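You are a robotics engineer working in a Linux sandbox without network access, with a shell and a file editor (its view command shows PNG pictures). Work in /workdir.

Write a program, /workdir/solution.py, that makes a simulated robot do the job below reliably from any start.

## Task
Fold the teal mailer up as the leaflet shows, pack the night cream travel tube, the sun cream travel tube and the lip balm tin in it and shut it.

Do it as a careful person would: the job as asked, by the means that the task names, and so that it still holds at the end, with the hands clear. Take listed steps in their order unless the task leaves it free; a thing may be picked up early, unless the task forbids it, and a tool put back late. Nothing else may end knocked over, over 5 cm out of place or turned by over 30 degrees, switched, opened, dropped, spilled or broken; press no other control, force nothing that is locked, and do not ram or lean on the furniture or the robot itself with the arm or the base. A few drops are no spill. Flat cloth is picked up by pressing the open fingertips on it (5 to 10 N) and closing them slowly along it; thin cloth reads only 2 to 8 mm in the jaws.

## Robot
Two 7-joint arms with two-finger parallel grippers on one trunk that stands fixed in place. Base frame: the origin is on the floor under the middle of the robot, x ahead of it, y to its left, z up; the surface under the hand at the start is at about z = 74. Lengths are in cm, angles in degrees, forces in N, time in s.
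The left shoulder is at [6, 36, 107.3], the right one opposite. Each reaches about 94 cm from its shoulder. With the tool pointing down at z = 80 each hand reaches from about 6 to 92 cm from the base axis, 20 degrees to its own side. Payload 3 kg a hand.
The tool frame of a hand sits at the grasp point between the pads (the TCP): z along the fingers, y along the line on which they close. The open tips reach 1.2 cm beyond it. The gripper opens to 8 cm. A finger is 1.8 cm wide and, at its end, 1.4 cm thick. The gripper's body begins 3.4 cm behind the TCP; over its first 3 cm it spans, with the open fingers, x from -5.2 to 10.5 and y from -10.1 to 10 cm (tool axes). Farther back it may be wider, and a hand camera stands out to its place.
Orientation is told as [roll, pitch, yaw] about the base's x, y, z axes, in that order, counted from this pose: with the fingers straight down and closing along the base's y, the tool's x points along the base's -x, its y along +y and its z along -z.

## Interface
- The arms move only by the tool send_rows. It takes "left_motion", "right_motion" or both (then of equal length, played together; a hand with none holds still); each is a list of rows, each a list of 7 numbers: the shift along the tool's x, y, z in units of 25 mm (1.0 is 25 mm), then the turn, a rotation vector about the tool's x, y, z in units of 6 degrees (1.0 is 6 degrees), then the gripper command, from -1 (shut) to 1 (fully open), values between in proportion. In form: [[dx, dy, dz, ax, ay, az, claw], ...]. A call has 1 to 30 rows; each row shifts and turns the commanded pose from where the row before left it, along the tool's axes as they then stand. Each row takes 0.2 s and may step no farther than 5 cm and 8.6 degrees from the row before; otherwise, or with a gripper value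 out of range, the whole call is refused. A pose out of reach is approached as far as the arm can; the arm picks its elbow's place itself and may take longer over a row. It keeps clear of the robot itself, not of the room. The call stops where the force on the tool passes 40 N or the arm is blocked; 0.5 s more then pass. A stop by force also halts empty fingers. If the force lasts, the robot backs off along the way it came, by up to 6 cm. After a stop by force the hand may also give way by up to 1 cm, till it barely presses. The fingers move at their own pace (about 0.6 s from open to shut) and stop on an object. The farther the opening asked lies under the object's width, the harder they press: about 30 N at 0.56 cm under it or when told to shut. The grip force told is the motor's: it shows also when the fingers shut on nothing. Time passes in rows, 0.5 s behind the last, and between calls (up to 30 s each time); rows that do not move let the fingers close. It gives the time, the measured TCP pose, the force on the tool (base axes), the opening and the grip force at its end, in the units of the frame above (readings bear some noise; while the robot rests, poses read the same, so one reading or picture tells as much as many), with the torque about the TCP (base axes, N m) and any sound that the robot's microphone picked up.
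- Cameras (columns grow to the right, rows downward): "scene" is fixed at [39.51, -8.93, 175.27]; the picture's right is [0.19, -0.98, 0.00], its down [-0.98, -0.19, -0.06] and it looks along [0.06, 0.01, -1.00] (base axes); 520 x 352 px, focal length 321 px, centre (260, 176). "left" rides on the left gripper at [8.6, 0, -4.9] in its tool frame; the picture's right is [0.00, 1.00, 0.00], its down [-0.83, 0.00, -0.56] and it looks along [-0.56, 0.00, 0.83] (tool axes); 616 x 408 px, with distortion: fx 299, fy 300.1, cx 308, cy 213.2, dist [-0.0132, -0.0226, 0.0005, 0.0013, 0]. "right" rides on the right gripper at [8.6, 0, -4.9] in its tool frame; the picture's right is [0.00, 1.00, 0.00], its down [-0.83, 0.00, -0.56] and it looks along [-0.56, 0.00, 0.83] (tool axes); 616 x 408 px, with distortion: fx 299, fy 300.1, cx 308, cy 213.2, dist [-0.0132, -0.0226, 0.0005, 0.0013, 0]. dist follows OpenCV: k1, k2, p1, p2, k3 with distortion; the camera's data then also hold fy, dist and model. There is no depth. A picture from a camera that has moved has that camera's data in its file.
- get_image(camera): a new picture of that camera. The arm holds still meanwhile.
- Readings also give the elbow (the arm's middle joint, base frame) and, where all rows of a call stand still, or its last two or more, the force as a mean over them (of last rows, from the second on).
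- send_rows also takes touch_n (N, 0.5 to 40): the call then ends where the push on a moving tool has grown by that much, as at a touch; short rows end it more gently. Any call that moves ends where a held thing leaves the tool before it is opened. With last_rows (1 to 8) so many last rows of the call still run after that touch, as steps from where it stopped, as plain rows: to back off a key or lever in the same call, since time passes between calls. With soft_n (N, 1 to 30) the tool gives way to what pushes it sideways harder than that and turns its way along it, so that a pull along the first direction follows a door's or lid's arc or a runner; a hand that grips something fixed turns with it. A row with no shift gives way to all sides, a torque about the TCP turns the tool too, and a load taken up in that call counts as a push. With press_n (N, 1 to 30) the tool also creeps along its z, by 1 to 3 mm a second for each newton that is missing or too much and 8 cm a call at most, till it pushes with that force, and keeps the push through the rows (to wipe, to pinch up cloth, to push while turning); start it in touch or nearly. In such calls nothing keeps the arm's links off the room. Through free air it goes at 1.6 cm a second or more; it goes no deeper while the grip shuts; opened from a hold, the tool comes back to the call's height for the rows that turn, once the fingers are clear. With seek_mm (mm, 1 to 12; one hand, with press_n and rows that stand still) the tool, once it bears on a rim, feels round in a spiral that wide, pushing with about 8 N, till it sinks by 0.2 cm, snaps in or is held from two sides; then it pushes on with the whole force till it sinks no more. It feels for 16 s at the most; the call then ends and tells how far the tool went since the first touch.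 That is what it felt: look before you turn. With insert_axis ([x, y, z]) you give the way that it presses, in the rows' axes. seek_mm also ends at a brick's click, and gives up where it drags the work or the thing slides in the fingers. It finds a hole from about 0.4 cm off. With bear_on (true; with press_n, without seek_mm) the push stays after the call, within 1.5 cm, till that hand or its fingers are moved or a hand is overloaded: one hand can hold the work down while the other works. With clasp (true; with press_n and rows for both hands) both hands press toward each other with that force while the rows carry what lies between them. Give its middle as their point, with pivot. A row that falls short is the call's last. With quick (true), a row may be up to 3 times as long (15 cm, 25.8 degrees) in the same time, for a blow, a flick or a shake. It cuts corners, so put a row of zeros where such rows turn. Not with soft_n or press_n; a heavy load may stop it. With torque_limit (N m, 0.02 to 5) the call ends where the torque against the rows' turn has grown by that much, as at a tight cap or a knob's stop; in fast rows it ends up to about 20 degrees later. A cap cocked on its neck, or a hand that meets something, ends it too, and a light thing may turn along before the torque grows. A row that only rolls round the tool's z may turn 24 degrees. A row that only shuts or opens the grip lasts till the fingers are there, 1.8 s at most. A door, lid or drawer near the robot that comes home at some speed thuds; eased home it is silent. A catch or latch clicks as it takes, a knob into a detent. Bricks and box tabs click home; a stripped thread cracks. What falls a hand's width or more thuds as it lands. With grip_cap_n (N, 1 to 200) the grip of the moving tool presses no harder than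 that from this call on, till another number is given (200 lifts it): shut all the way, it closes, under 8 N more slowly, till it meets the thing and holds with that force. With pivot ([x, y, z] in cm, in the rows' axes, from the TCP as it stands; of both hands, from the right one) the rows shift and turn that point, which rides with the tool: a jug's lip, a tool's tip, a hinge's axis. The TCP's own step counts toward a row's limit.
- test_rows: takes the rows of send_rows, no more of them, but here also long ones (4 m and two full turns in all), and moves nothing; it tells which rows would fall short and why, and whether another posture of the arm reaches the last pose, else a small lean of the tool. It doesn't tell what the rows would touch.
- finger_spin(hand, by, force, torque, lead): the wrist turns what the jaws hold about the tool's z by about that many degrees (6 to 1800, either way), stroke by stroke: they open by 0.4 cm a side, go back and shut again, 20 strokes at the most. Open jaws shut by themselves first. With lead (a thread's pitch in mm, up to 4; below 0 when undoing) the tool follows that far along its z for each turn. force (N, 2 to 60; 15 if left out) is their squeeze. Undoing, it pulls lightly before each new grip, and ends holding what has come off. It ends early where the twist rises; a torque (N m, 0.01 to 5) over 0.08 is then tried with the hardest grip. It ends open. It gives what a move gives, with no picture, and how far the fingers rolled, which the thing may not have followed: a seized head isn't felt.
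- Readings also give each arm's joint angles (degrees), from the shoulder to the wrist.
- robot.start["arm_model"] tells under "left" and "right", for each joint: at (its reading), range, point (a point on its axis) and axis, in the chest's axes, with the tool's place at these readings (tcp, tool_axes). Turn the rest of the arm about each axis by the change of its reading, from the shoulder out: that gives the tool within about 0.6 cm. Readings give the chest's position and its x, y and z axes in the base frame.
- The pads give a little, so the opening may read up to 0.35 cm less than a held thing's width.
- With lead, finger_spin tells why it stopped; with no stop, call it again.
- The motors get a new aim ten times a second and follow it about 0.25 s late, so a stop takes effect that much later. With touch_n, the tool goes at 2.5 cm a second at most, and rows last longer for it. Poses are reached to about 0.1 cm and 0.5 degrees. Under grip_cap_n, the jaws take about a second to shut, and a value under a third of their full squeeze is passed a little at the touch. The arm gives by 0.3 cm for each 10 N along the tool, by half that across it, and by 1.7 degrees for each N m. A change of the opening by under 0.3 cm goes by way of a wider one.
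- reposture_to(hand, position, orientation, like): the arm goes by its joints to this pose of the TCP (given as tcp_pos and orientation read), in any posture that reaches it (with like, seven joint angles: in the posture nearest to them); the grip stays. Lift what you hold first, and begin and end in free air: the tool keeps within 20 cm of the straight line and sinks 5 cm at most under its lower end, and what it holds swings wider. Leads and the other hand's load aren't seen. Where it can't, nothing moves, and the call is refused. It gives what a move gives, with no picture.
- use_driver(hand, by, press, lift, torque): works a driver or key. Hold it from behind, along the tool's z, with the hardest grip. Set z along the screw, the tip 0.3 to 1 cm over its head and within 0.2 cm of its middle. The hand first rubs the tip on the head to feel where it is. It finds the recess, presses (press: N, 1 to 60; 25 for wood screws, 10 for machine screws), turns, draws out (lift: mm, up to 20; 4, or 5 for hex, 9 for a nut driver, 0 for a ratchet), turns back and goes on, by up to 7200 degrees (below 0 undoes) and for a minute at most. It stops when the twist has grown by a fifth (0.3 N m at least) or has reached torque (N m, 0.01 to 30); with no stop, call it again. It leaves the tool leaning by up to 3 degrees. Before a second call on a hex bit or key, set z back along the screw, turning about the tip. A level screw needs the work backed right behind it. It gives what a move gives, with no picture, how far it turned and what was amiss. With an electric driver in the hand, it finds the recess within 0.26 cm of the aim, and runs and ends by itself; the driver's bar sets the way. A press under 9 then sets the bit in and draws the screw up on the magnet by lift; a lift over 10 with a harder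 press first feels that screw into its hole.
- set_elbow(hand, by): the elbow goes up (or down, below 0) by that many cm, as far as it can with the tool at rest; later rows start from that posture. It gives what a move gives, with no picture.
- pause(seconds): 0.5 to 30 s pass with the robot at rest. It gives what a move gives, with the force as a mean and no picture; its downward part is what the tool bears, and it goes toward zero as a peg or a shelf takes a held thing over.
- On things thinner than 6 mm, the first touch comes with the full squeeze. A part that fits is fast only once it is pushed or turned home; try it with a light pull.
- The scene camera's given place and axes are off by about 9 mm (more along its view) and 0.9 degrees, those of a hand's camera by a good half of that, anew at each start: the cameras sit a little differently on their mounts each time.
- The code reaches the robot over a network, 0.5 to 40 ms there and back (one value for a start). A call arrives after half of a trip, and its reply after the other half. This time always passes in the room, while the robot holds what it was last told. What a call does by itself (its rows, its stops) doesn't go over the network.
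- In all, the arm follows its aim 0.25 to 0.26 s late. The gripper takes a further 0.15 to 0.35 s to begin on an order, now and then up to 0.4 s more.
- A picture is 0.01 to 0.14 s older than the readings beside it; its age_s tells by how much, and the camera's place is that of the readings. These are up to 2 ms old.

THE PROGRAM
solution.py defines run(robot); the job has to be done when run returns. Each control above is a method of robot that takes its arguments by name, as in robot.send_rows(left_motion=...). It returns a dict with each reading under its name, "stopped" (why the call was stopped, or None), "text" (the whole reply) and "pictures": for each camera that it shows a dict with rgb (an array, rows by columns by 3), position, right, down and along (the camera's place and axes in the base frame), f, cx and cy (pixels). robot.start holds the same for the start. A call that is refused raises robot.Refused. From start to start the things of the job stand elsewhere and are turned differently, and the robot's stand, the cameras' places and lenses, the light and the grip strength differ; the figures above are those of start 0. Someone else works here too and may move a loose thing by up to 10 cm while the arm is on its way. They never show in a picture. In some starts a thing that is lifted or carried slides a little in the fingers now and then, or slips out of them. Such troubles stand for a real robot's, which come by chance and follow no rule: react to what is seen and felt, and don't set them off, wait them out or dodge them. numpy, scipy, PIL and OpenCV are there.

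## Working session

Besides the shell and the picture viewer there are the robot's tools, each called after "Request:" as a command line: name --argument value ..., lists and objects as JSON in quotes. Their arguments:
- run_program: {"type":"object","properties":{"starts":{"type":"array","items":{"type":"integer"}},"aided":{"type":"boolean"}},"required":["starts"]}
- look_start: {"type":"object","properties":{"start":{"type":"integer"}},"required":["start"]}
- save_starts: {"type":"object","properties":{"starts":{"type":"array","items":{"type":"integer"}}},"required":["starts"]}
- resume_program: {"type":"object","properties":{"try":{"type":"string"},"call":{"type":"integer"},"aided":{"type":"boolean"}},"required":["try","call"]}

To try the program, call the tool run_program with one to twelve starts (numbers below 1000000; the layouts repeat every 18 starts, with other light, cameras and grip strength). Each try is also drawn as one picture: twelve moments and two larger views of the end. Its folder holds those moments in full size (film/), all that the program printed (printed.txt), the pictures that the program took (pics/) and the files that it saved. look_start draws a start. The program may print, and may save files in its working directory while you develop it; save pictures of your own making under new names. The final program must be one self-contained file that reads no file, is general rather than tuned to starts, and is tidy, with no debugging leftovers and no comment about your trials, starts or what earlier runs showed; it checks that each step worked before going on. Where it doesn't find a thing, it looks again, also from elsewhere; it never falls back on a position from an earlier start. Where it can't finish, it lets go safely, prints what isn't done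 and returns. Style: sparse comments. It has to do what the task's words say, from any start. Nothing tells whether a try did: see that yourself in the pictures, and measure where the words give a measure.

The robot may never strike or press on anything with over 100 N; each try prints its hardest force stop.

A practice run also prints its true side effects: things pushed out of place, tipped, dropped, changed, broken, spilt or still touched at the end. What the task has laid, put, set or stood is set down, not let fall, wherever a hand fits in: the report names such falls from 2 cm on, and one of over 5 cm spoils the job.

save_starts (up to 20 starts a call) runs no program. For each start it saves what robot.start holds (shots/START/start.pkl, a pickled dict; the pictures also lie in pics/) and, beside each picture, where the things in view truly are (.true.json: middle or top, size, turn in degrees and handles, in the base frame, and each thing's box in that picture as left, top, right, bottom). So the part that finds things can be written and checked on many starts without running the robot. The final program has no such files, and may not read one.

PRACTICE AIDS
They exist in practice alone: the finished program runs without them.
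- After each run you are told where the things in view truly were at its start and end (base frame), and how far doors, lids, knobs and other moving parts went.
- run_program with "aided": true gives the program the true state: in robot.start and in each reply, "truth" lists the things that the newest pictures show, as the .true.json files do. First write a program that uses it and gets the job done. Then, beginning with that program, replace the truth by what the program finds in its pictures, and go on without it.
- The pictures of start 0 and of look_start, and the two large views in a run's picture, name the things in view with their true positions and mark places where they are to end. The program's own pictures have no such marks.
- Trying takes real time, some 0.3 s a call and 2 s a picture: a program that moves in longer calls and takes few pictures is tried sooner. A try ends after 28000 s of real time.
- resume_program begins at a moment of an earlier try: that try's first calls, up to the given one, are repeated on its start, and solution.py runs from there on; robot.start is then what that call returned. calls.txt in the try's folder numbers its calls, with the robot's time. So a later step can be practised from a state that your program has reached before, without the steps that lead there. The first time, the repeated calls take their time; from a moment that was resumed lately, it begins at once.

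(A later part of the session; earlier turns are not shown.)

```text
truly, at the start (base frame, cm): teal mailer middle [52.9, -13.6, 74.1], turned -13.0 degrees; night cream travel tube middle [59.5, 15.6, 74.8], turned -112.0 degrees; teal mailer inside top [53.0, -13.2, 74.3], turned -13.0 degrees; sun cream travel tube middle [48.1, -29.6, 74.8], turned -81.0 degrees; lip balm tin middle [63.2, -42.8, 74.9], turned 177.0 degrees; teal mailer tuck flap middle [58.4, 10.3, 74.1], turned to -0.0 degrees (shut 90.0, open 0.0); teal mailer lid middle [56.6, 2.6, 74.1], turned to -0.0 degrees (shut 90.0, open 0.0); teal mailer left lid wing middle [46.7, 5.0, 74.1], turned to 0.0 degrees (shut 90.0, open 0.0); teal mailer right lid wing middle [66.6, 0.5, 74.1], turned to 0.0 degrees (shut 90.0, open 0.0); teal mailer back wall middle [54.8, -5.4, 74.1], turned to -0.0 degrees (shut 90.0, open 0.0); teal mailer left back ear middle [43.6, -3.0, 74.1], turned to 0.0 degrees (shut 90.0, open 0.0); teal mailer front wall middle [51.0, -21.8, 74.1], turned to 0.0 degrees (shut 90.0, open 0.0); teal mailer right back ear middle [65.9, -8.1, 74.1], turned to 0.0 degrees (shut 90.0, open 0.0); teal mailer right front ear middle [62.2, -24.2, 74.1], turned to -0.0 degrees (shut 90.0, open 0.0); teal mailer left front ear middle [39.9, -19.1, 74.1], turned to -0.0 degrees (shut 90.0, open 0.0); teal mailer left outer wall middle [41.1, -10.9, 74.1], turned to -0.0 degrees (shut 90.0, open 0.0)
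truly, at the end (base frame, cm): teal mailer middle [52.9, -13.6, 74.2], turned -13.0 degrees; night cream travel tube middle [59.5, 15.6, 74.8], turned -112.0 degrees; teal mailer inside top [53.0, -13.2, 74.3], turned -13.0 degrees; sun cream travel tube middle [48.1, -29.6, 74.8], turned -81.0 degrees; lip balm tin middle [63.2, -42.8, 74.9], turned 177.0 degrees; teal mailer front wall middle [51.0, -21.8, 74.2], turned to -0.0 degrees (shut 90.0, open 0.0); teal mailer right front ear middle [62.2, -24.2, 74.2], turned to 0.0 degrees (shut 90.0, open 0.0); teal mailer left front ear middle [39.9, -19.1, 74.2], turned to 0.0 degrees (shut 90.0, open 0.0); teal mailer right outer wall middle [64.7, -16.3, 74.2], turned to 0.0 degrees (shut 90.0, open 0.0); teal mailer left outer wall middle [41.1, -10.9, 74.2], turned to 0.0 degrees (shut 90.0, open 0.0); teal mailer right wall top middle [67.7, -17.0, 74.2], turned to -0.0 degrees (shut 90.0, open 0.0); teal mailer tuck flap middle [58.4, 10.3, 74.2], turned to -0.0 degrees (shut 90.0, open 0.0); teal mailer left wall top middle [38.1, -10.2, 74.2], turned to -0.0 degrees (shut 90.0, open 0.0); teal mailer right inner wall middle [70.7, -17.7, 74.2], turned to -0.0 degrees (shut 90.0, open 0.0); teal mailer left inner wall middle [35.1, -9.5, 74.2], turned to -0.0 degrees (shut 90.0, open 0.0); teal mailer back wall middle [54.8, -5.4, 74.2], turned to 0.0 degrees (shut 90.0, open 0.0)
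truly, parts that move: teal mailer tuck flap turns from 90 (shut) to 0 (open) degrees: -0 at the start, -0 to -0 on the way, -0 at the end; teal mailer lid turns from 90 (shut) to 0 (open) degrees: -0 at the start, -0 to -0 on the way, -0 at the end; teal mailer left lid wing turns from 90 (shut) to 0 (open) degrees: 0 at the start, 0 to 0 on the way, 0 at the end; teal mailer right lid wing turns from 90 (shut) to 0 (open) degrees: 0 at the start, 0 to 0 on the way, 0 at the end; teal mailer back wall turns from 90 (shut) to 0 (open) degrees: -0 at the start, -0 to -0 on the way, 0 at the end; teal mailer left back ear turns from 90 (shut) to 0 (open) degrees: 0 at the start, 0 to 0 on the way, 0 at the end; teal mailer front wall turns from 90 (shut) to 0 (open) degrees: 0 at the start, 0 to 0 on the way, -0 at the end; teal mailer right back ear turns from 90 (shut) to 0 (open) degrees: 0 at the start, 0 to 0 on the way, 0 at the end

start 12: the program ran to its end; ended at 38 s after 24 calls; force stops 0; side effects: none; picture: runs/050_start12/film.png
truly, at the start (base frame, cm): teal mailer middle [55.5, -6.1, 74.1], turned -40.0 degrees; night cream travel tube middle [56.7, 30.5, 74.8], turned -50.0 degrees; teal mailer inside top [55.8, -5.8, 74.3], turned -40.0 degrees; sun cream travel tube middle [59.4, -28.4, 74.8], turned -99.0 degrees; lip balm tin middle [58.0, -37.9, 74.9], turned -2.0 degrees; teal mailer left back ear middle [52.1, 7.6, 74.1], turned to 0.0 degrees (shut 90.0, open 0.0); teal mailer left lid wing middle [58.5, 13.2, 74.1], turned to 0.0 degrees (shut 90.0, open 0.0); teal mailer left inner wall middle [41.6, 5.6, 74.1], turned to 0.0 degrees (shut 90.0, open 0.0); teal mailer left wall top middle [43.9, 3.7,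 74.1], turned to 0.0 degrees (shut 90.0, open 0.0); teal mailer right front ear middle [58.9, -19.9, 74.1], turned to -0.0 degrees (shut 90.0, open 0.0); teal mailer left outer wall middle [46.3, 1.7, 74.1], turned to -0.0 degrees (shut 90.0, open 0.0); teal mailer back wall middle [60.9, 0.3, 74.1], turned to -0.0 degrees (shut 90.0, open 0.0); teal mailer lid middle [66.3, 6.6, 74.1], turned to -0.0 degrees (shut 90.0, open 0.0); teal mailer left front ear middle [41.4, -5.0, 74.1], turned to -0.0 degrees (shut 90.0, open 0.0); teal mailer front wall middle [50.1, -12.5, 74.1], turned to 0.0 degrees (shut 90.0, open 0.0); teal mailer tuck flap middle [71.3, 12.6, 74.1], turned to -0.0 degrees (shut 90.0, open 0.0)
truly, at the end (base frame, cm): teal mailer middle [55.5, -6.1, 74.1], turned -40.0 degrees; night cream travel tube middle [56.7, 30.5, 74.8], turned -50.0 degrees; teal mailer inside top [55.8, -5.8, 74.3], turned -40.0 degrees; sun cream travel tube middle [59.4, -28.4, 74.8], turned -99.0 degrees; lip balm tin middle [58.0, -37.9, 74.9], turned -2.0 degrees; teal mailer right front ear middle [58.9, -19.9, 74.2], turned to 0.0 degrees (shut 90.0, open 0.0); teal mailer front wall middle [50.1, -12.5, 74.2], turned to 0.0 degrees (shut 90.0, open 0.0); teal mailer left lid wing middle [58.6, 13.2, 74.2], turned to 0.0 degrees (shut 90.0, open 0.0); teal mailer right outer wall middle [64.8, -14.0, 74.2], turned to 0.0 degrees (shut 90.0, open 0.0); teal mailer right wall top middle [67.1, -16.0, 74.2], turned to -0.0 degrees (shut 90.0, open 0.0); teal mailer left back ear middle [52.1, 7.6, 74.2], turned to 0.0 degrees (shut 90.0, open 0.0); teal mailer right inner wall middle [69.4, -17.9, 74.2], turned to -0.0 degrees (shut 90.0, open 0.0); teal mailer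 left inner wall middle [41.6, 5.6, 74.2], turned to -0.0 degrees (shut 90.0, open 0.0); teal mailer tuck flap middle [71.4, 12.6, 74.2], turned to -0.0 degrees (shut 90.0, open 0.0); teal mailer left front ear middle [41.4, -5.0, 74.2], turned to 0.0 degrees (shut 90.0, open 0.0); teal mailer left wall top middle [43.9, 3.7, 74.2], turned to -0.0 degrees (shut 90.0, open 0.0)
truly, parts that move: teal mailer left back ear turns from 90 (shut) to 0 (open) degrees: 0 at the start, 0 to 0 on the way, 0 at the end; teal mailer left lid wing turns from 90 (shut) to 0 (open) degrees: 0 at the start, 0 to 0 on the way, 0 at the end; teal mailer left inner wall turns from 90 (shut) to 0 (open) degrees: 0 at the start, 0 to 0 on the way, -0 at the end; teal mailer left wall top turns from 90 (shut) to 0 (open) degrees: 0 at the start, 0 to 0 on the way, -0 at the end; teal mailer right front ear turns from 90 (shut) to 0 (open) degrees: -0 at the start, -0 to -0 on the way, 0 at the end; teal mailer left outer wall turns from 90 (shut) to 0 (open) degrees: -0 at the start, -0 to -0 on the way, 0 at the end; teal mailer back wall turns from 90 (shut) to 0 (open) degrees: -0 at the start, -0 to -0 on the way, 0 at the end; teal mailer lid turns from 90 (shut) to 0 (open) degrees: -0 at the start, -0 to -0 on the way, -0 at the end

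start 15: the program ran to its end; ended at 39 s after 24 calls; force stops 0; side effects: none; picture: runs/050_start15/film.png
truly, at the start (base frame, cm): teal mailer middle [57.1, -15.5, 74.1], turned 0.0 degrees; night cream travel tube middle [54.8, 29.0, 74.8], turned -119.0 degrees; teal mailer inside top [57.0, -15.1, 74.3], turned 0.0 degrees; sun cream travel tube middle [58.4, -36.7, 74.8], turned -87.0 degrees; lip balm tin middle [77.8, -37.0, 74.9], turned -126.0 degrees; teal mailer tuck flap middle [56.9, 9.1, 74.1], turned to -0.0 degrees (shut 90.0, open 0.0); teal mailer lid middle [56.9, 1.2, 74.1], turned to -0.0 degrees (shut 90.0, open 0.0); teal mailer left lid wing middle [46.7, 1.2, 74.1], turned to 0.0 degrees (shut 90.0, open 0.0); teal mailer front wall middle [57.1, -23.8, 74.1], turned to 0.0 degrees (shut 90.0, open 0.0); teal mailer left front ear middle [45.6, -23.8, 74.1], turned to -0.0 degrees (shut 90.0, open 0.0); teal mailer right lid wing middle [67.1, 1.4, 74.1], turned to 0.0 degrees (shut 90.0, open 0.0); teal mailer back wall middle [57.0, -7.0, 74.1], turned to -0.0 degrees (shut 90.0, open 0.0); teal mailer left back ear middle [45.5, -7.3, 74.1], turned to 0.0 degrees (shut 90.0, open 0.0); teal mailer right front ear middle [68.6, -23.6, 74.1], turned to -0.0 degrees (shut 90.0, open 0.0); teal mailer left outer wall middle [45.0, -15.6, 74.1], turned to -0.0 degrees (shut 90.0, open 0.0); teal mailer left wall top middle [41.9, -15.6, 74.1], turned to -0.0 degrees (shut 90.0, open 0.0)
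truly, at the end (base frame, cm): teal mailer middle [57.1, -15.5, 74.2], turned 0.0 degrees; night cream travel tube middle [54.8, 29.0, 74.8], turned -119.0 degrees; teal mailer inside top [57.1, -15.1, 74.3], turned 0.0 degrees; sun cream travel tube middle [58.4, -36.7, 74.8], turned -87.0 degrees; lip balm tin middle [77.8, -37.0, 74.9], turned -126.0 degrees; teal mailer left front ear middle [45.7, -23.8, 74.2], turned to 0.0 degrees (shut 90.0, open 0.0); teal mailer front wall middle [57.2, -23.8, 74.2], turned to 0.0 degrees (shut 90.0, open 0.0); teal mailer left outer wall middle [45.0, -15.6, 74.2], turned to 0.0 degrees (shut 90.0, open 0.0); teal mailer left wall top middle [41.9, -15.6, 74.2], turned to -0.0 degrees (shut 90.0, open 0.0); teal mailer left inner wall middle [38.9, -15.6, 74.2], turned to -0.0 degrees (shut 90.0, open 0.0); teal mailer right front ear middle [68.6, -23.7, 74.2], turned to 0.0 degrees (shut 90.0, open 0.0); teal mailer tuck flap middle [56.9, 9.0, 74.2], turned to -0.0 degrees (shut 90.0, open 0.0); teal mailer left back ear middle [45.6, -7.3, 74.2], turned to 0.0 degrees (shut 90.0, open 0.0); teal mailer right outer wall middle [69.2, -15.4, 74.2], turned to 0.0 degrees (shut 90.0, open 0.0); teal mailer back wall middle [57.0, -7.1, 74.2], turned to 0.0 degrees (shut 90.0, open 0.0); teal mailer right wall top middle [72.3, -15.4, 74.2], turned to -0.0 degrees (shut 90.0, open 0.0)
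truly, parts that move: teal mailer tuck flap turns from 90 (shut) to 0 (open) degrees: -0 at the start, -0 to -0 on the way, -0 at the end; teal mailer lid turns from 90 (shut) to 0 (open) degrees: -0 at the start, -0 to -0 on the way, -0 at the end; teal mailer left lid wing turns from 90 (shut) to 0 (open) degrees: 0 at the start, 0 to 0 on the way, 0 at the end; teal mailer front wall turns from 90 (shut) to 0 (open) degrees: 0 at the start, 0 to 0 on the way, 0 at the end; teal mailer left front ear turns from 90 (shut) to 0 (open) degrees: -0 at the start, -0 to -0 on the way, 0 at the end; teal mailer right lid wing turns from 90 (shut) to 0 (open) degrees: 0 at the start, 0 to 0 on the way, 0 at the end; teal mailer back wall turns from 90 (shut) to 0 (open) degrees: -0 at the start, -0 to -0 on the way, 0 at the end; teal mailer left back ear turns from 90 (shut) to 0 (open) degrees: 0 at the start, 0 to 0 on the way, 0 at the end

start 17: the program ran to its end; ended at 39 s after 24 calls; force stops 0; side effects: none; picture: runs/050_start17/film.png
truly, at the start (base frame, cm): teal mailer middle [67.4, 6.3, 74.1], turned 70.0 degrees; night cream travel tube middle [52.3, 33.8, 74.8], turned -76.0 degrees; teal mailer inside top [67.0, 6.4, 74.3], turned 70.0 degrees; sun cream travel tube middle [48.8, -27.1, 74.8], turned -89.0 degrees; lip balm tin middle [60.2, -28.1, 74.9], turned -25.0 degrees; teal mailer right back ear middle [63.7, 19.9, 74.1], turned to 0.0 degrees (shut 90.0, open 0.0); teal mailer right lid wing middle [55.3, 21.7, 74.1], turned to 0.0 degrees (shut 90.0, open 0.0); teal mailer right outer wall middle [71.7, 17.6, 74.1], turned to -0.0 degrees (shut 90.0, open 0.0); teal mailer right wall top middle [72.7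, 20.5, 74.1], turned to 0.0 degrees (shut 90.0, open 0.0); teal mailer back wall middle [59.5, 9.3, 74.1], turned to -0.0 degrees (shut 90.0, open 0.0); teal mailer right inner wall middle [73.8, 23.4, 74.1], turned to 0.0 degrees (shut 90.0, open 0.0); teal mailer lid middle [51.8, 12.1, 74.1], turned to -0.0 degrees (shut 90.0, open 0.0); teal mailer tuck flap middle [44.4, 14.9, 74.1], turned to -0.0 degrees (shut 90.0, open 0.0); teal mailer right front ear middle [79.2, 14.2, 74.1], turned to -0.0 degrees (shut 90.0, open 0.0); teal mailer left inner wall middle [61.0, -10.8, 74.1], turned to 0.0 degrees (shut 90.0, open 0.0); teal mailer front wall middle [75.3, 3.4, 74.1], turned to 0.0 degrees (shut 90.0, open 0.0)
truly, at the end (base frame, cm): teal mailer middle [67.5, 6.3, 74.1], turned 70.0 degrees; night cream travel tube middle [52.3, 33.8, 74.8], turned -76.0 degrees; teal mailer inside top [67.1, 6.4, 74.3], turned 70.0 degrees; sun cream travel tube middle [48.8, -27.1, 74.8], turned -89.0 degrees; lip balm tin middle [60.2, -28.1, 74.9], turned -25.0 degrees; teal mailer right lid wing middle [55.3, 21.7, 74.2], turned to 0.0 degrees (shut 90.0, open 0.0); teal mailer tuck flap middle [44.5, 14.9, 74.2], turned to -0.0 degrees (shut 90.0, open 0.0); teal mailer right back ear middle [63.7, 19.9, 74.2], turned to 0.0 degrees (shut 90.0, open 0.0); teal mailer lid middle [51.9, 12.1, 74.2], turned to -0.0 degrees (shut 90.0, open 0.0); teal mailer left inner wall middle [61.1, -10.8, 74.2], turned to -0.0 degrees (shut 90.0, open 0.0); teal mailer back wall middle [59.6, 9.2, 74.2], turned to 0.0 degrees (shut 90.0, open 0.0); teal mailer right inner wall middle [73.8, 23.4, 74.2], turned to -0.0 degrees (shut 90.0, open 0.0); teal mailer right wall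 top middle [72.8, 20.5, 74.2], turned to -0.0 degrees (shut 90.0, open 0.0); teal mailer right outer wall middle [71.7, 17.6, 74.2], turned to 0.0 degrees (shut 90.0, open 0.0); teal mailer left wall top middle [62.2, -7.9, 74.2], turned to -0.0 degrees (shut 90.0, open 0.0); teal mailer left lid wing middle [48.2, 2.6, 74.2], turned to 0.0 degrees (shut 90.0, open 0.0)
truly, parts that move: teal mailer right back ear turns from 90 (shut) to 0 (open) degrees: 0 at the start, 0 to 0 on the way, 0 at the end; teal mailer right lid wing turns from 90 (shut) to 0 (open) degrees: 0 at the start, 0 to 0 on the way, 0 at the end; teal mailer right outer wall turns from 90 (shut) to 0 (open) degrees: -0 at the start, -0 to -0 on the way, 0 at the end; teal mailer right wall top turns from 90 (shut) to 0 (open) degrees: 0 at the start, 0 to 0 on the way, -0 at the end; teal mailer back wall turns from 90 (shut) to 0 (open) degrees: -0 at the start, -0 to -0 on the way, 0 at the end; teal mailer right inner wall turns from 90 (shut) to 0 (open) degrees: 0 at the start, 0 to 0 on the way, -0 at the end; teal mailer lid turns from 90 (shut) to 0 (open) degrees: -0 at the start, -0 to -0 on the way, -0 at the end; teal mailer tuck flap turns from 90 (shut) to 0 (open) degrees: -0 at the start, -0 to -0 on the way, -0 at the end
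```

```bash
cd /workdir; ls -d runs/05* runs/06*; grep -h -v '^{' runs/050*/log.txt | cut -c1-200; grep -h -E '^(left|right|  \()' runs/0[56]*/log.txt | cut -c1-200
```

```text
runs/050_start0
runs/050_start10
runs/050_start12
runs/050_start15
runs/050_start17
runs/050_start2
runs/050_start3
runs/050_start4
runs/050_start5
runs/050_start6
runs/050_start7
runs/050_start8
[18.1, -23.8, 4.9, 141.9, 2.2, 61.9, 21.5] [12.6, -26.0, 6.7, 143.6, 3.3, 62.3, 17.1]
[23.6, -5.3, -9.4, 129.6, -0.8, 55.6, -75.2] [19.4, -6.1, -8.2, 130.5, -0.9, 55.8, -78.1]
[25.5, 1.5, -8.2, 121.6, 0.5, 57.1, -162.8] [22.5, 0.1, -7.8, 123.2, -0.1, 56.8, -165.3]
[32.1, 10.3, -9.5, 127.4, -23.3, 53.4, -51.5] [27.8, 8.9, -8.0, 129.4, -24.7, 52.4, -53.1]
[16.9, 2.1, -11.6, 143.6, 34.9, 37.4, -113.1] [13.0, 2.1, -11.3, 143.3, 33.3, 38.8, -115.3]
left [55.24  0.25 74.3 ] [-0.8  0.7  5.5]
right [55.35  0.03 74.3 ] [-0.3 -1.   6.2]
[22.5, -18.5, 8.3, 137.1, 3.0, 61.2, 28.9] [-0.9, -29.5, 10.4, 146.3, 5.7, 62.9, 5.6]
[24.3, -1.7, -3.2, 125.3, 0.0, 56.7, -68.7] [8.0, -7.7, -4.6, 132.3, -0.6, 55.5, -86.2]
[23.6, 5.5, 0.3, 116.4, -0.3, 58.3, -155.9] [13.2, -2.1, -5.4, 125.8, -0.4, 56.0, -172.1]
[37.1, 15.0, -7.8, 120.2, -20.3, 58.1, -47.8] [16.3, 5.9, -3.8, 133.7, -28.3, 48.9, -57.0]
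[19.5, 3.4, -5.7, 142.3, 36.2, 34.7, -106.3] [2.2, 2.8, -9.4, 141.7, 31.1, 42.4, -121.6]
left [ 53.69 -10.81  74.3 ] [ 0.  -0.9  4.8]
right [ 53.82 -10.79  74.3 ] [-0.6  0.4  4.6]
[20.3, -23.3, 3.6, 141.5, 1.6, 61.8, 22.9] [5.3, -26.5, 12.7, 143.7, 6.3, 62.4, 13.7]
[25.5, -5.1, -10.7, 129.3, -1.1, 55.7, -74.5] [12.3, -6.3, -1.7, 130.9, 0.0, 55.6, -79.3]
[27.1, 1.7, -9.2, 121.2, 0.4, 57.1, -162.2] [15.9, 0.1, -1.8, 123.4, -0.1, 56.8, -165.9]
[34.0, 10.9, -10.7, 126.6, -22.8, 54.0, -51.4] [21.7, 8.7, -2.1, 129.6, -26.2, 52.6, -52.1]
[18.2, 2.3, -12.3, 143.2, 34.6, 37.6, -112.5] [7.1, 1.8, -6.0, 143.5, 33.1, 39.1, -115.5]
left [57.41 -3.87 74.27] [-1.8  0.5  5.5]
right [57.64 -3.8  74.3 ] [ 0.1 -1.5  5.5]
[23.1, -18.6, 7.7, 137.1, 2.8, 61.2, 29.1] [2.4, -28.9, 7.1, 146.1, 3.8, 62.6, 6.9]
[25.0, -1.7, -3.7, 125.3, -0.1, 56.5, -68.8] [11.7, -7.7, -7.9, 132.6, -1.6, 55.0, -85.5]
[24.1, 5.2, -0.3, 116.7, 0.2, 58.1, -156.1] [16.7, -2.1, -9.0, 125.9, -0.5, 56.0, -172.0]
[37.8, 15.0, -8.6, 120.3, -20.0, 57.7, -47.8] [19.6, 6.1, -7.1, 133.5, -28.0, 48.8, -57.1]
[20.1, 3.4, -6.4, 142.2, 36.3, 34.8, -106.1] [5.4, 2.8, -12.6, 141.9, 31.1, 42.4, -121.9]
left [ 57.27 -12.58  74.3 ] [0.3 1.8 7.1]
right [ 57.28 -12.61  74.28] [-1.9 -1.2  6.9]
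[7.9, -28.7, 2.3, 146.1, 1.3, 62.5, 9.4] [14.4, -18.8, 15.6, 137.1, 5.6, 61.1, 26.4]
[17.3, -7.7, -13.5, 132.1, -2.2, 55.5, -84.8] [16.7, -1.7, 4.4, 125.5, 0.3, 56.2, -69.0]
[22.0, -2.0, -14.3, 125.7, -0.5, 56.3, -172.1] [16.6, 5.4, 7.5, 116.6, -0.9, 58.2, -155.4]
[24.5, 6.1, -12.1, 133.9, -27.4, 48.3, -57.6] [28.0, 15.0, 1.6, 120.0, -23.0, 58.6, -45.8]
[9.8, 3.2, -17.1, 141.6, 31.6, 42.5, -122.0] [10.0, 3.7, 3.8, 142.3, 35.3, 34.4, -105.8]
left [64.78  7.31 74.29] [-1.9  2.1  6. ]
right [64.64  7.26 74.31] [-2.6  0.2  6.7]
[19.6, -22.2, 6.4, 140.5, 2.8, 61.5, 24.3] [8.0, -27.4, 7.5, 144.7, 3.9, 62.5, 12.9]
[23.8, -4.0, -6.8, 128.2, -0.7, 55.9, -72.3] [15.8, -6.9, -7.4, 131.3, -1.1, 55.7, -80.9]
[24.7, 2.7, -4.8, 120.0, 0.2, 57.3, -160.1] [19.8, -0.9, -7.7, 124.3, -0.1, 56.6, -167.8]
[32.9, 12.1, -7.6, 124.6, -22.2, 55.5, -49.9] [24.1, 7.6, -7.1, 131.3, -26.1, 51.0, -54.6]
[16.8, 2.5, -8.3, 143.2, 35.1, 36.5, -110.4] [9.8, 2.1, -11.5, 143.0, 32.5, 40.2, -117.8]
left [59.07 -2.39 74.29] [-0.7  0.5  5. ]
right [59.11 -2.26 74.29] [-1.6 -1.2  4.6]
[14.5, -24.3, 7.5, 142.2, 3.5, 61.9, 19.8] [6.8, -26.3, 12.7, 143.4, 6.3, 62.5, 15.3]
[20.3, -5.4, -6.5, 129.9, -0.8, 55.3, -75.8] [13.2, -5.7, -1.5, 130.3, 0.0, 55.7, -78.2]
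[22.5, 1.2, -5.7, 121.9, 0.1, 57.0, -163.1] [16.5, 0.4, -1.2, 122.9, 0.0, 56.9, -164.6]
[29.1, 10.2, -6.9, 127.4, -23.7, 53.7, -51.5] [22.7, 9.0, -2.1, 128.9, -25.6, 53.0, -51.9]
[13.5, 2.5, -9.1, 142.8, 34.2, 38.3, -113.3] [8.2, 1.9, -5.6, 143.5, 33.1, 38.5, -114.4]
left [56.62 -3.33 74.28] [-1.   1.7  6.2]
right [56.43 -3.37 74.31] [0.3 1.  4.4]
[5.3, -28.6, 6.7, 145.8, 3.6, 62.6, 9.6] [21.6, -19.9, 7.3, 138.5, 2.8, 61.2, 27.1]
[13.9, -7.3, -8.6, 131.9, -1.4, 55.4, -83.8] [24.4, -2.5, -4.8, 126.3, -0.4, 56.5, -70.4]
[18.5, -1.5, -9.1, 125.3, -0.6, 56.3, -170.3] [24.3, 4.2, -1.9, 118.1, 0.1, 57.7, -157.5]
[21.9, 6.8, -7.7, 132.6, -27.0, 49.9, -56.5] [37.3, 13.7, -9.6, 122.2, -20.6, 56.5, -48.9]
[7.6, 2.5, -12.8, 142.3, 31.6, 41.4, -119.9] [20.3, 3.2, -8.4, 142.5, 35.8, 35.4, -107.7]
left [64.05  8.75 74.29] [1.  0.2 7.4]
right [63.93  8.7  74.29] [-0.2 -0.5  4.9]
[8.4, -27.0, 7.9, 144.4, 4.1, 62.5, 13.7] [15.3, -22.4, 9.9, 140.3, 4.2, 61.9, 22.4]
[16.0, -6.6, -7.0, 131.3, -0.8, 55.3, -80.3] [19.7, -4.3, -3.5, 128.6, -0.1, 55.5, -73.7]
[19.8, -0.7, -7.0, 124.2, -0.2, 56.2, -166.9] [21.2, 2.4, -1.8, 120.3, -0.2, 57.4, -160.3]
[24.5, 8.1, -6.7, 130.5, -25.7, 51.4, -54.1] [29.2, 11.5, -4.4, 125.3, -23.5, 55.2, -49.6]
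[9.9, 2.2, -10.9, 142.8, 32.9, 40.2, -117.2] [13.2, 2.6, -5.5, 143.1, 35.2, 36.6, -111.0]
left [67.56  3.2  74.3 ] [-0.8  0.1  6.2]
right [67.36  3.31 74.29] [0.6 0.2 4.6]
[4.6, -28.8, 5.3, 146.0, 2.9, 62.8, 8.0] [24.1, -18.3, 6.6, 136.7, 2.3, 61.5, 29.1]
[13.8, -7.6, -10.1, 132.1, -1.6, 55.1, -85.3] [26.0, -1.6, -4.8, 125.2, -0.2, 56.5, -68.4]
[18.7, -2.0, -10.9, 125.7, -0.3, 56.3, -172.1] [25.1, 5.3, -1.2, 116.7, 0.1, 58.0, -156.1]
[21.6, 6.1, -9.0, 133.6, -27.8, 49.0, -57.4] [38.9, 15.0, -9.8, 120.4, -19.8, 57.3, -48.2]
[7.3, 2.9, -14.6, 141.8, 31.5, 42.7, -122.0] [21.2, 3.5, -7.4, 142.3, 36.7, 34.6, -106.6]
left [51.6  14.32 74.26] [-0.8 -1.1  6.3]
right [51.28 14.34 74.28] [-0.2 -1.9  5.4]
[6.7, -28.4, 5.8, 145.6, 3.1, 62.7, 10.5] [17.9, -20.2, 10.5, 138.4, 4.1, 61.5, 25.8]
[15.3, -7.3, -9.6, 131.9, -1.3, 55.3, -83.6] [21.0, -2.9, -1.7, 126.8, 0.1, 56.2, -70.8]
[19.8, -1.4, -10.1, 125.0, -0.3, 56.6, -169.9] [21.3, 4.2, 0.9, 118.0, -0.2, 58.0, -157.5]
[23.2, 6.8, -8.6, 132.6, -26.8, 49.8, -56.1] [30.9, 13.3, -3.3, 122.5, -22.5, 57.0, -47.7]
[8.9, 2.6, -13.5, 142.4, 31.9, 41.2, -119.9] [13.9, 3.1, -2.6, 142.7, 35.5, 35.6, -108.0]
left [54.52  6.61 74.3 ] [ 0.3 -0.4  4. ]
right [54.41  6.63 74.29] [-1.  -1.5  6.8]
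[4.5, -29.5, 5.5, 146.4, 3.0, 62.9, 7.9] [19.2, -18.6, 11.1, 136.9, 4.0, 61.4, 27.8]
[13.6, -7.5, -10.1, 132.1, -1.4, 55.5, -85.4] [21.3, -1.7, -0.1, 125.4, -0.1, 56.6, -68.8]
[18.5, -1.8, -10.8, 125.6, -0.6, 56.3, -172.0] [20.8, 5.3, 3.1, 116.7, -0.3, 58.3, -155.7]
[21.1, 6.0, -8.7, 133.8, -27.6, 48.8, -57.7] [31.5, 14.7, -2.2, 120.5, -22.0, 57.7, -46.6]
[7.2, 2.9, -14.2, 141.9, 31.2, 42.2, -121.6] [13.9, 3.5, -0.1, 142.3, 35.8, 34.5, -106.0]
left [61.97 14.78 74.29] [-0.4 -0.4  6.2]
right [62.05 14.61 74.3 ] [ 1.1 -0.2  6.1]
left [55.24  0.25 74.3 ] [-0.8  0.7  5.5]
right [55.35  0.03 74.3 ] [-0.3 -1.   6.2]
left [ 53.69 -10.81  74.3 ] [ 0.  -0.9  4.8]
right [ 53.82 -10.79  74.3 ] [-0.6  0.4  4.6]
left [57.41 -3.87 74.27] [-1.8  0.5  5.5]
right [57.64 -3.8  74.3 ] [ 0.1 -1.5  5.5]
left [ 57.27 -12.58  74.3 ] [0.3 1.8 7.1]
right [ 57.28 -12.61  74.28] [-1.9 -1.2  6.9]
left [64.78  7.31 74.29] [-1.9  2.1  6. ]
right [64.64  7.26 74.31] [-2.6  0.2  6.7]
left [59.07 -2.39 74.29] [-0.7  0.5  5. ]
right [59.11 -2.26 74.29] [-1.6 -1.2  4.6]
left [56.62 -3.33 74.28] [-1.   1.7  6.2]
right [56.43 -3.37 74.31] [0.3 1.  4.4]
left [64.05  8.75 74.29] [1.  0.2 7.4]
right [63.93  8.7  74.29] [-0.2 -0.5  4.9]
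left [67.56  3.2  74.3 ] [-0.8  0.1  6.2]
right [67.36  3.31 74.29] [0.6 0.2 4.6]
left [51.6  14.32 74.26] [-0.8 -1.1  6.3]
right [51.28 14.34 74.28] [-0.2 -1.9  5.4]
left [54.52  6.61 74.3 ] [ 0.3 -0.4  4. ]
right [54.41  6.63 74.29] [-1.  -1.5  6.8]
left [61.97 14.78 74.29] [-0.4 -0.4  6.2]
right [62.05 14.61 74.3 ] [ 1.1 -0.2  6.1]ls: cannot access 'runs/06*': No such file or directory
```

```bash
cd /workdir && ls && wc -l src/*.py dev/*
```

```text
__pycache__
dev
pics
runs
shots
solution.py
src
start0
  191 src/10_core.py
   39 src/20_model.py
  176 src/30_vision.py
   83 src/40_slide.py
   66 src/50_walls.py
   27 src/60_ears.py
   52 src/70_sides.py
   48 src/80_lid.py
   43 dev/aid.py
    2 dev/b
  103 dev/base.py
    6 dev/carry.py
   25 dev/clear.py
   13 dev/common.py
    2 dev/l
   21 dev/lib.py
   21 dev/m
   25 dev/off.py
  580 dev/sol_lid.py
   13 dev/t.py
   15 dev/t1.py
   11 dev/t_lid_end.py
 1562 total
```

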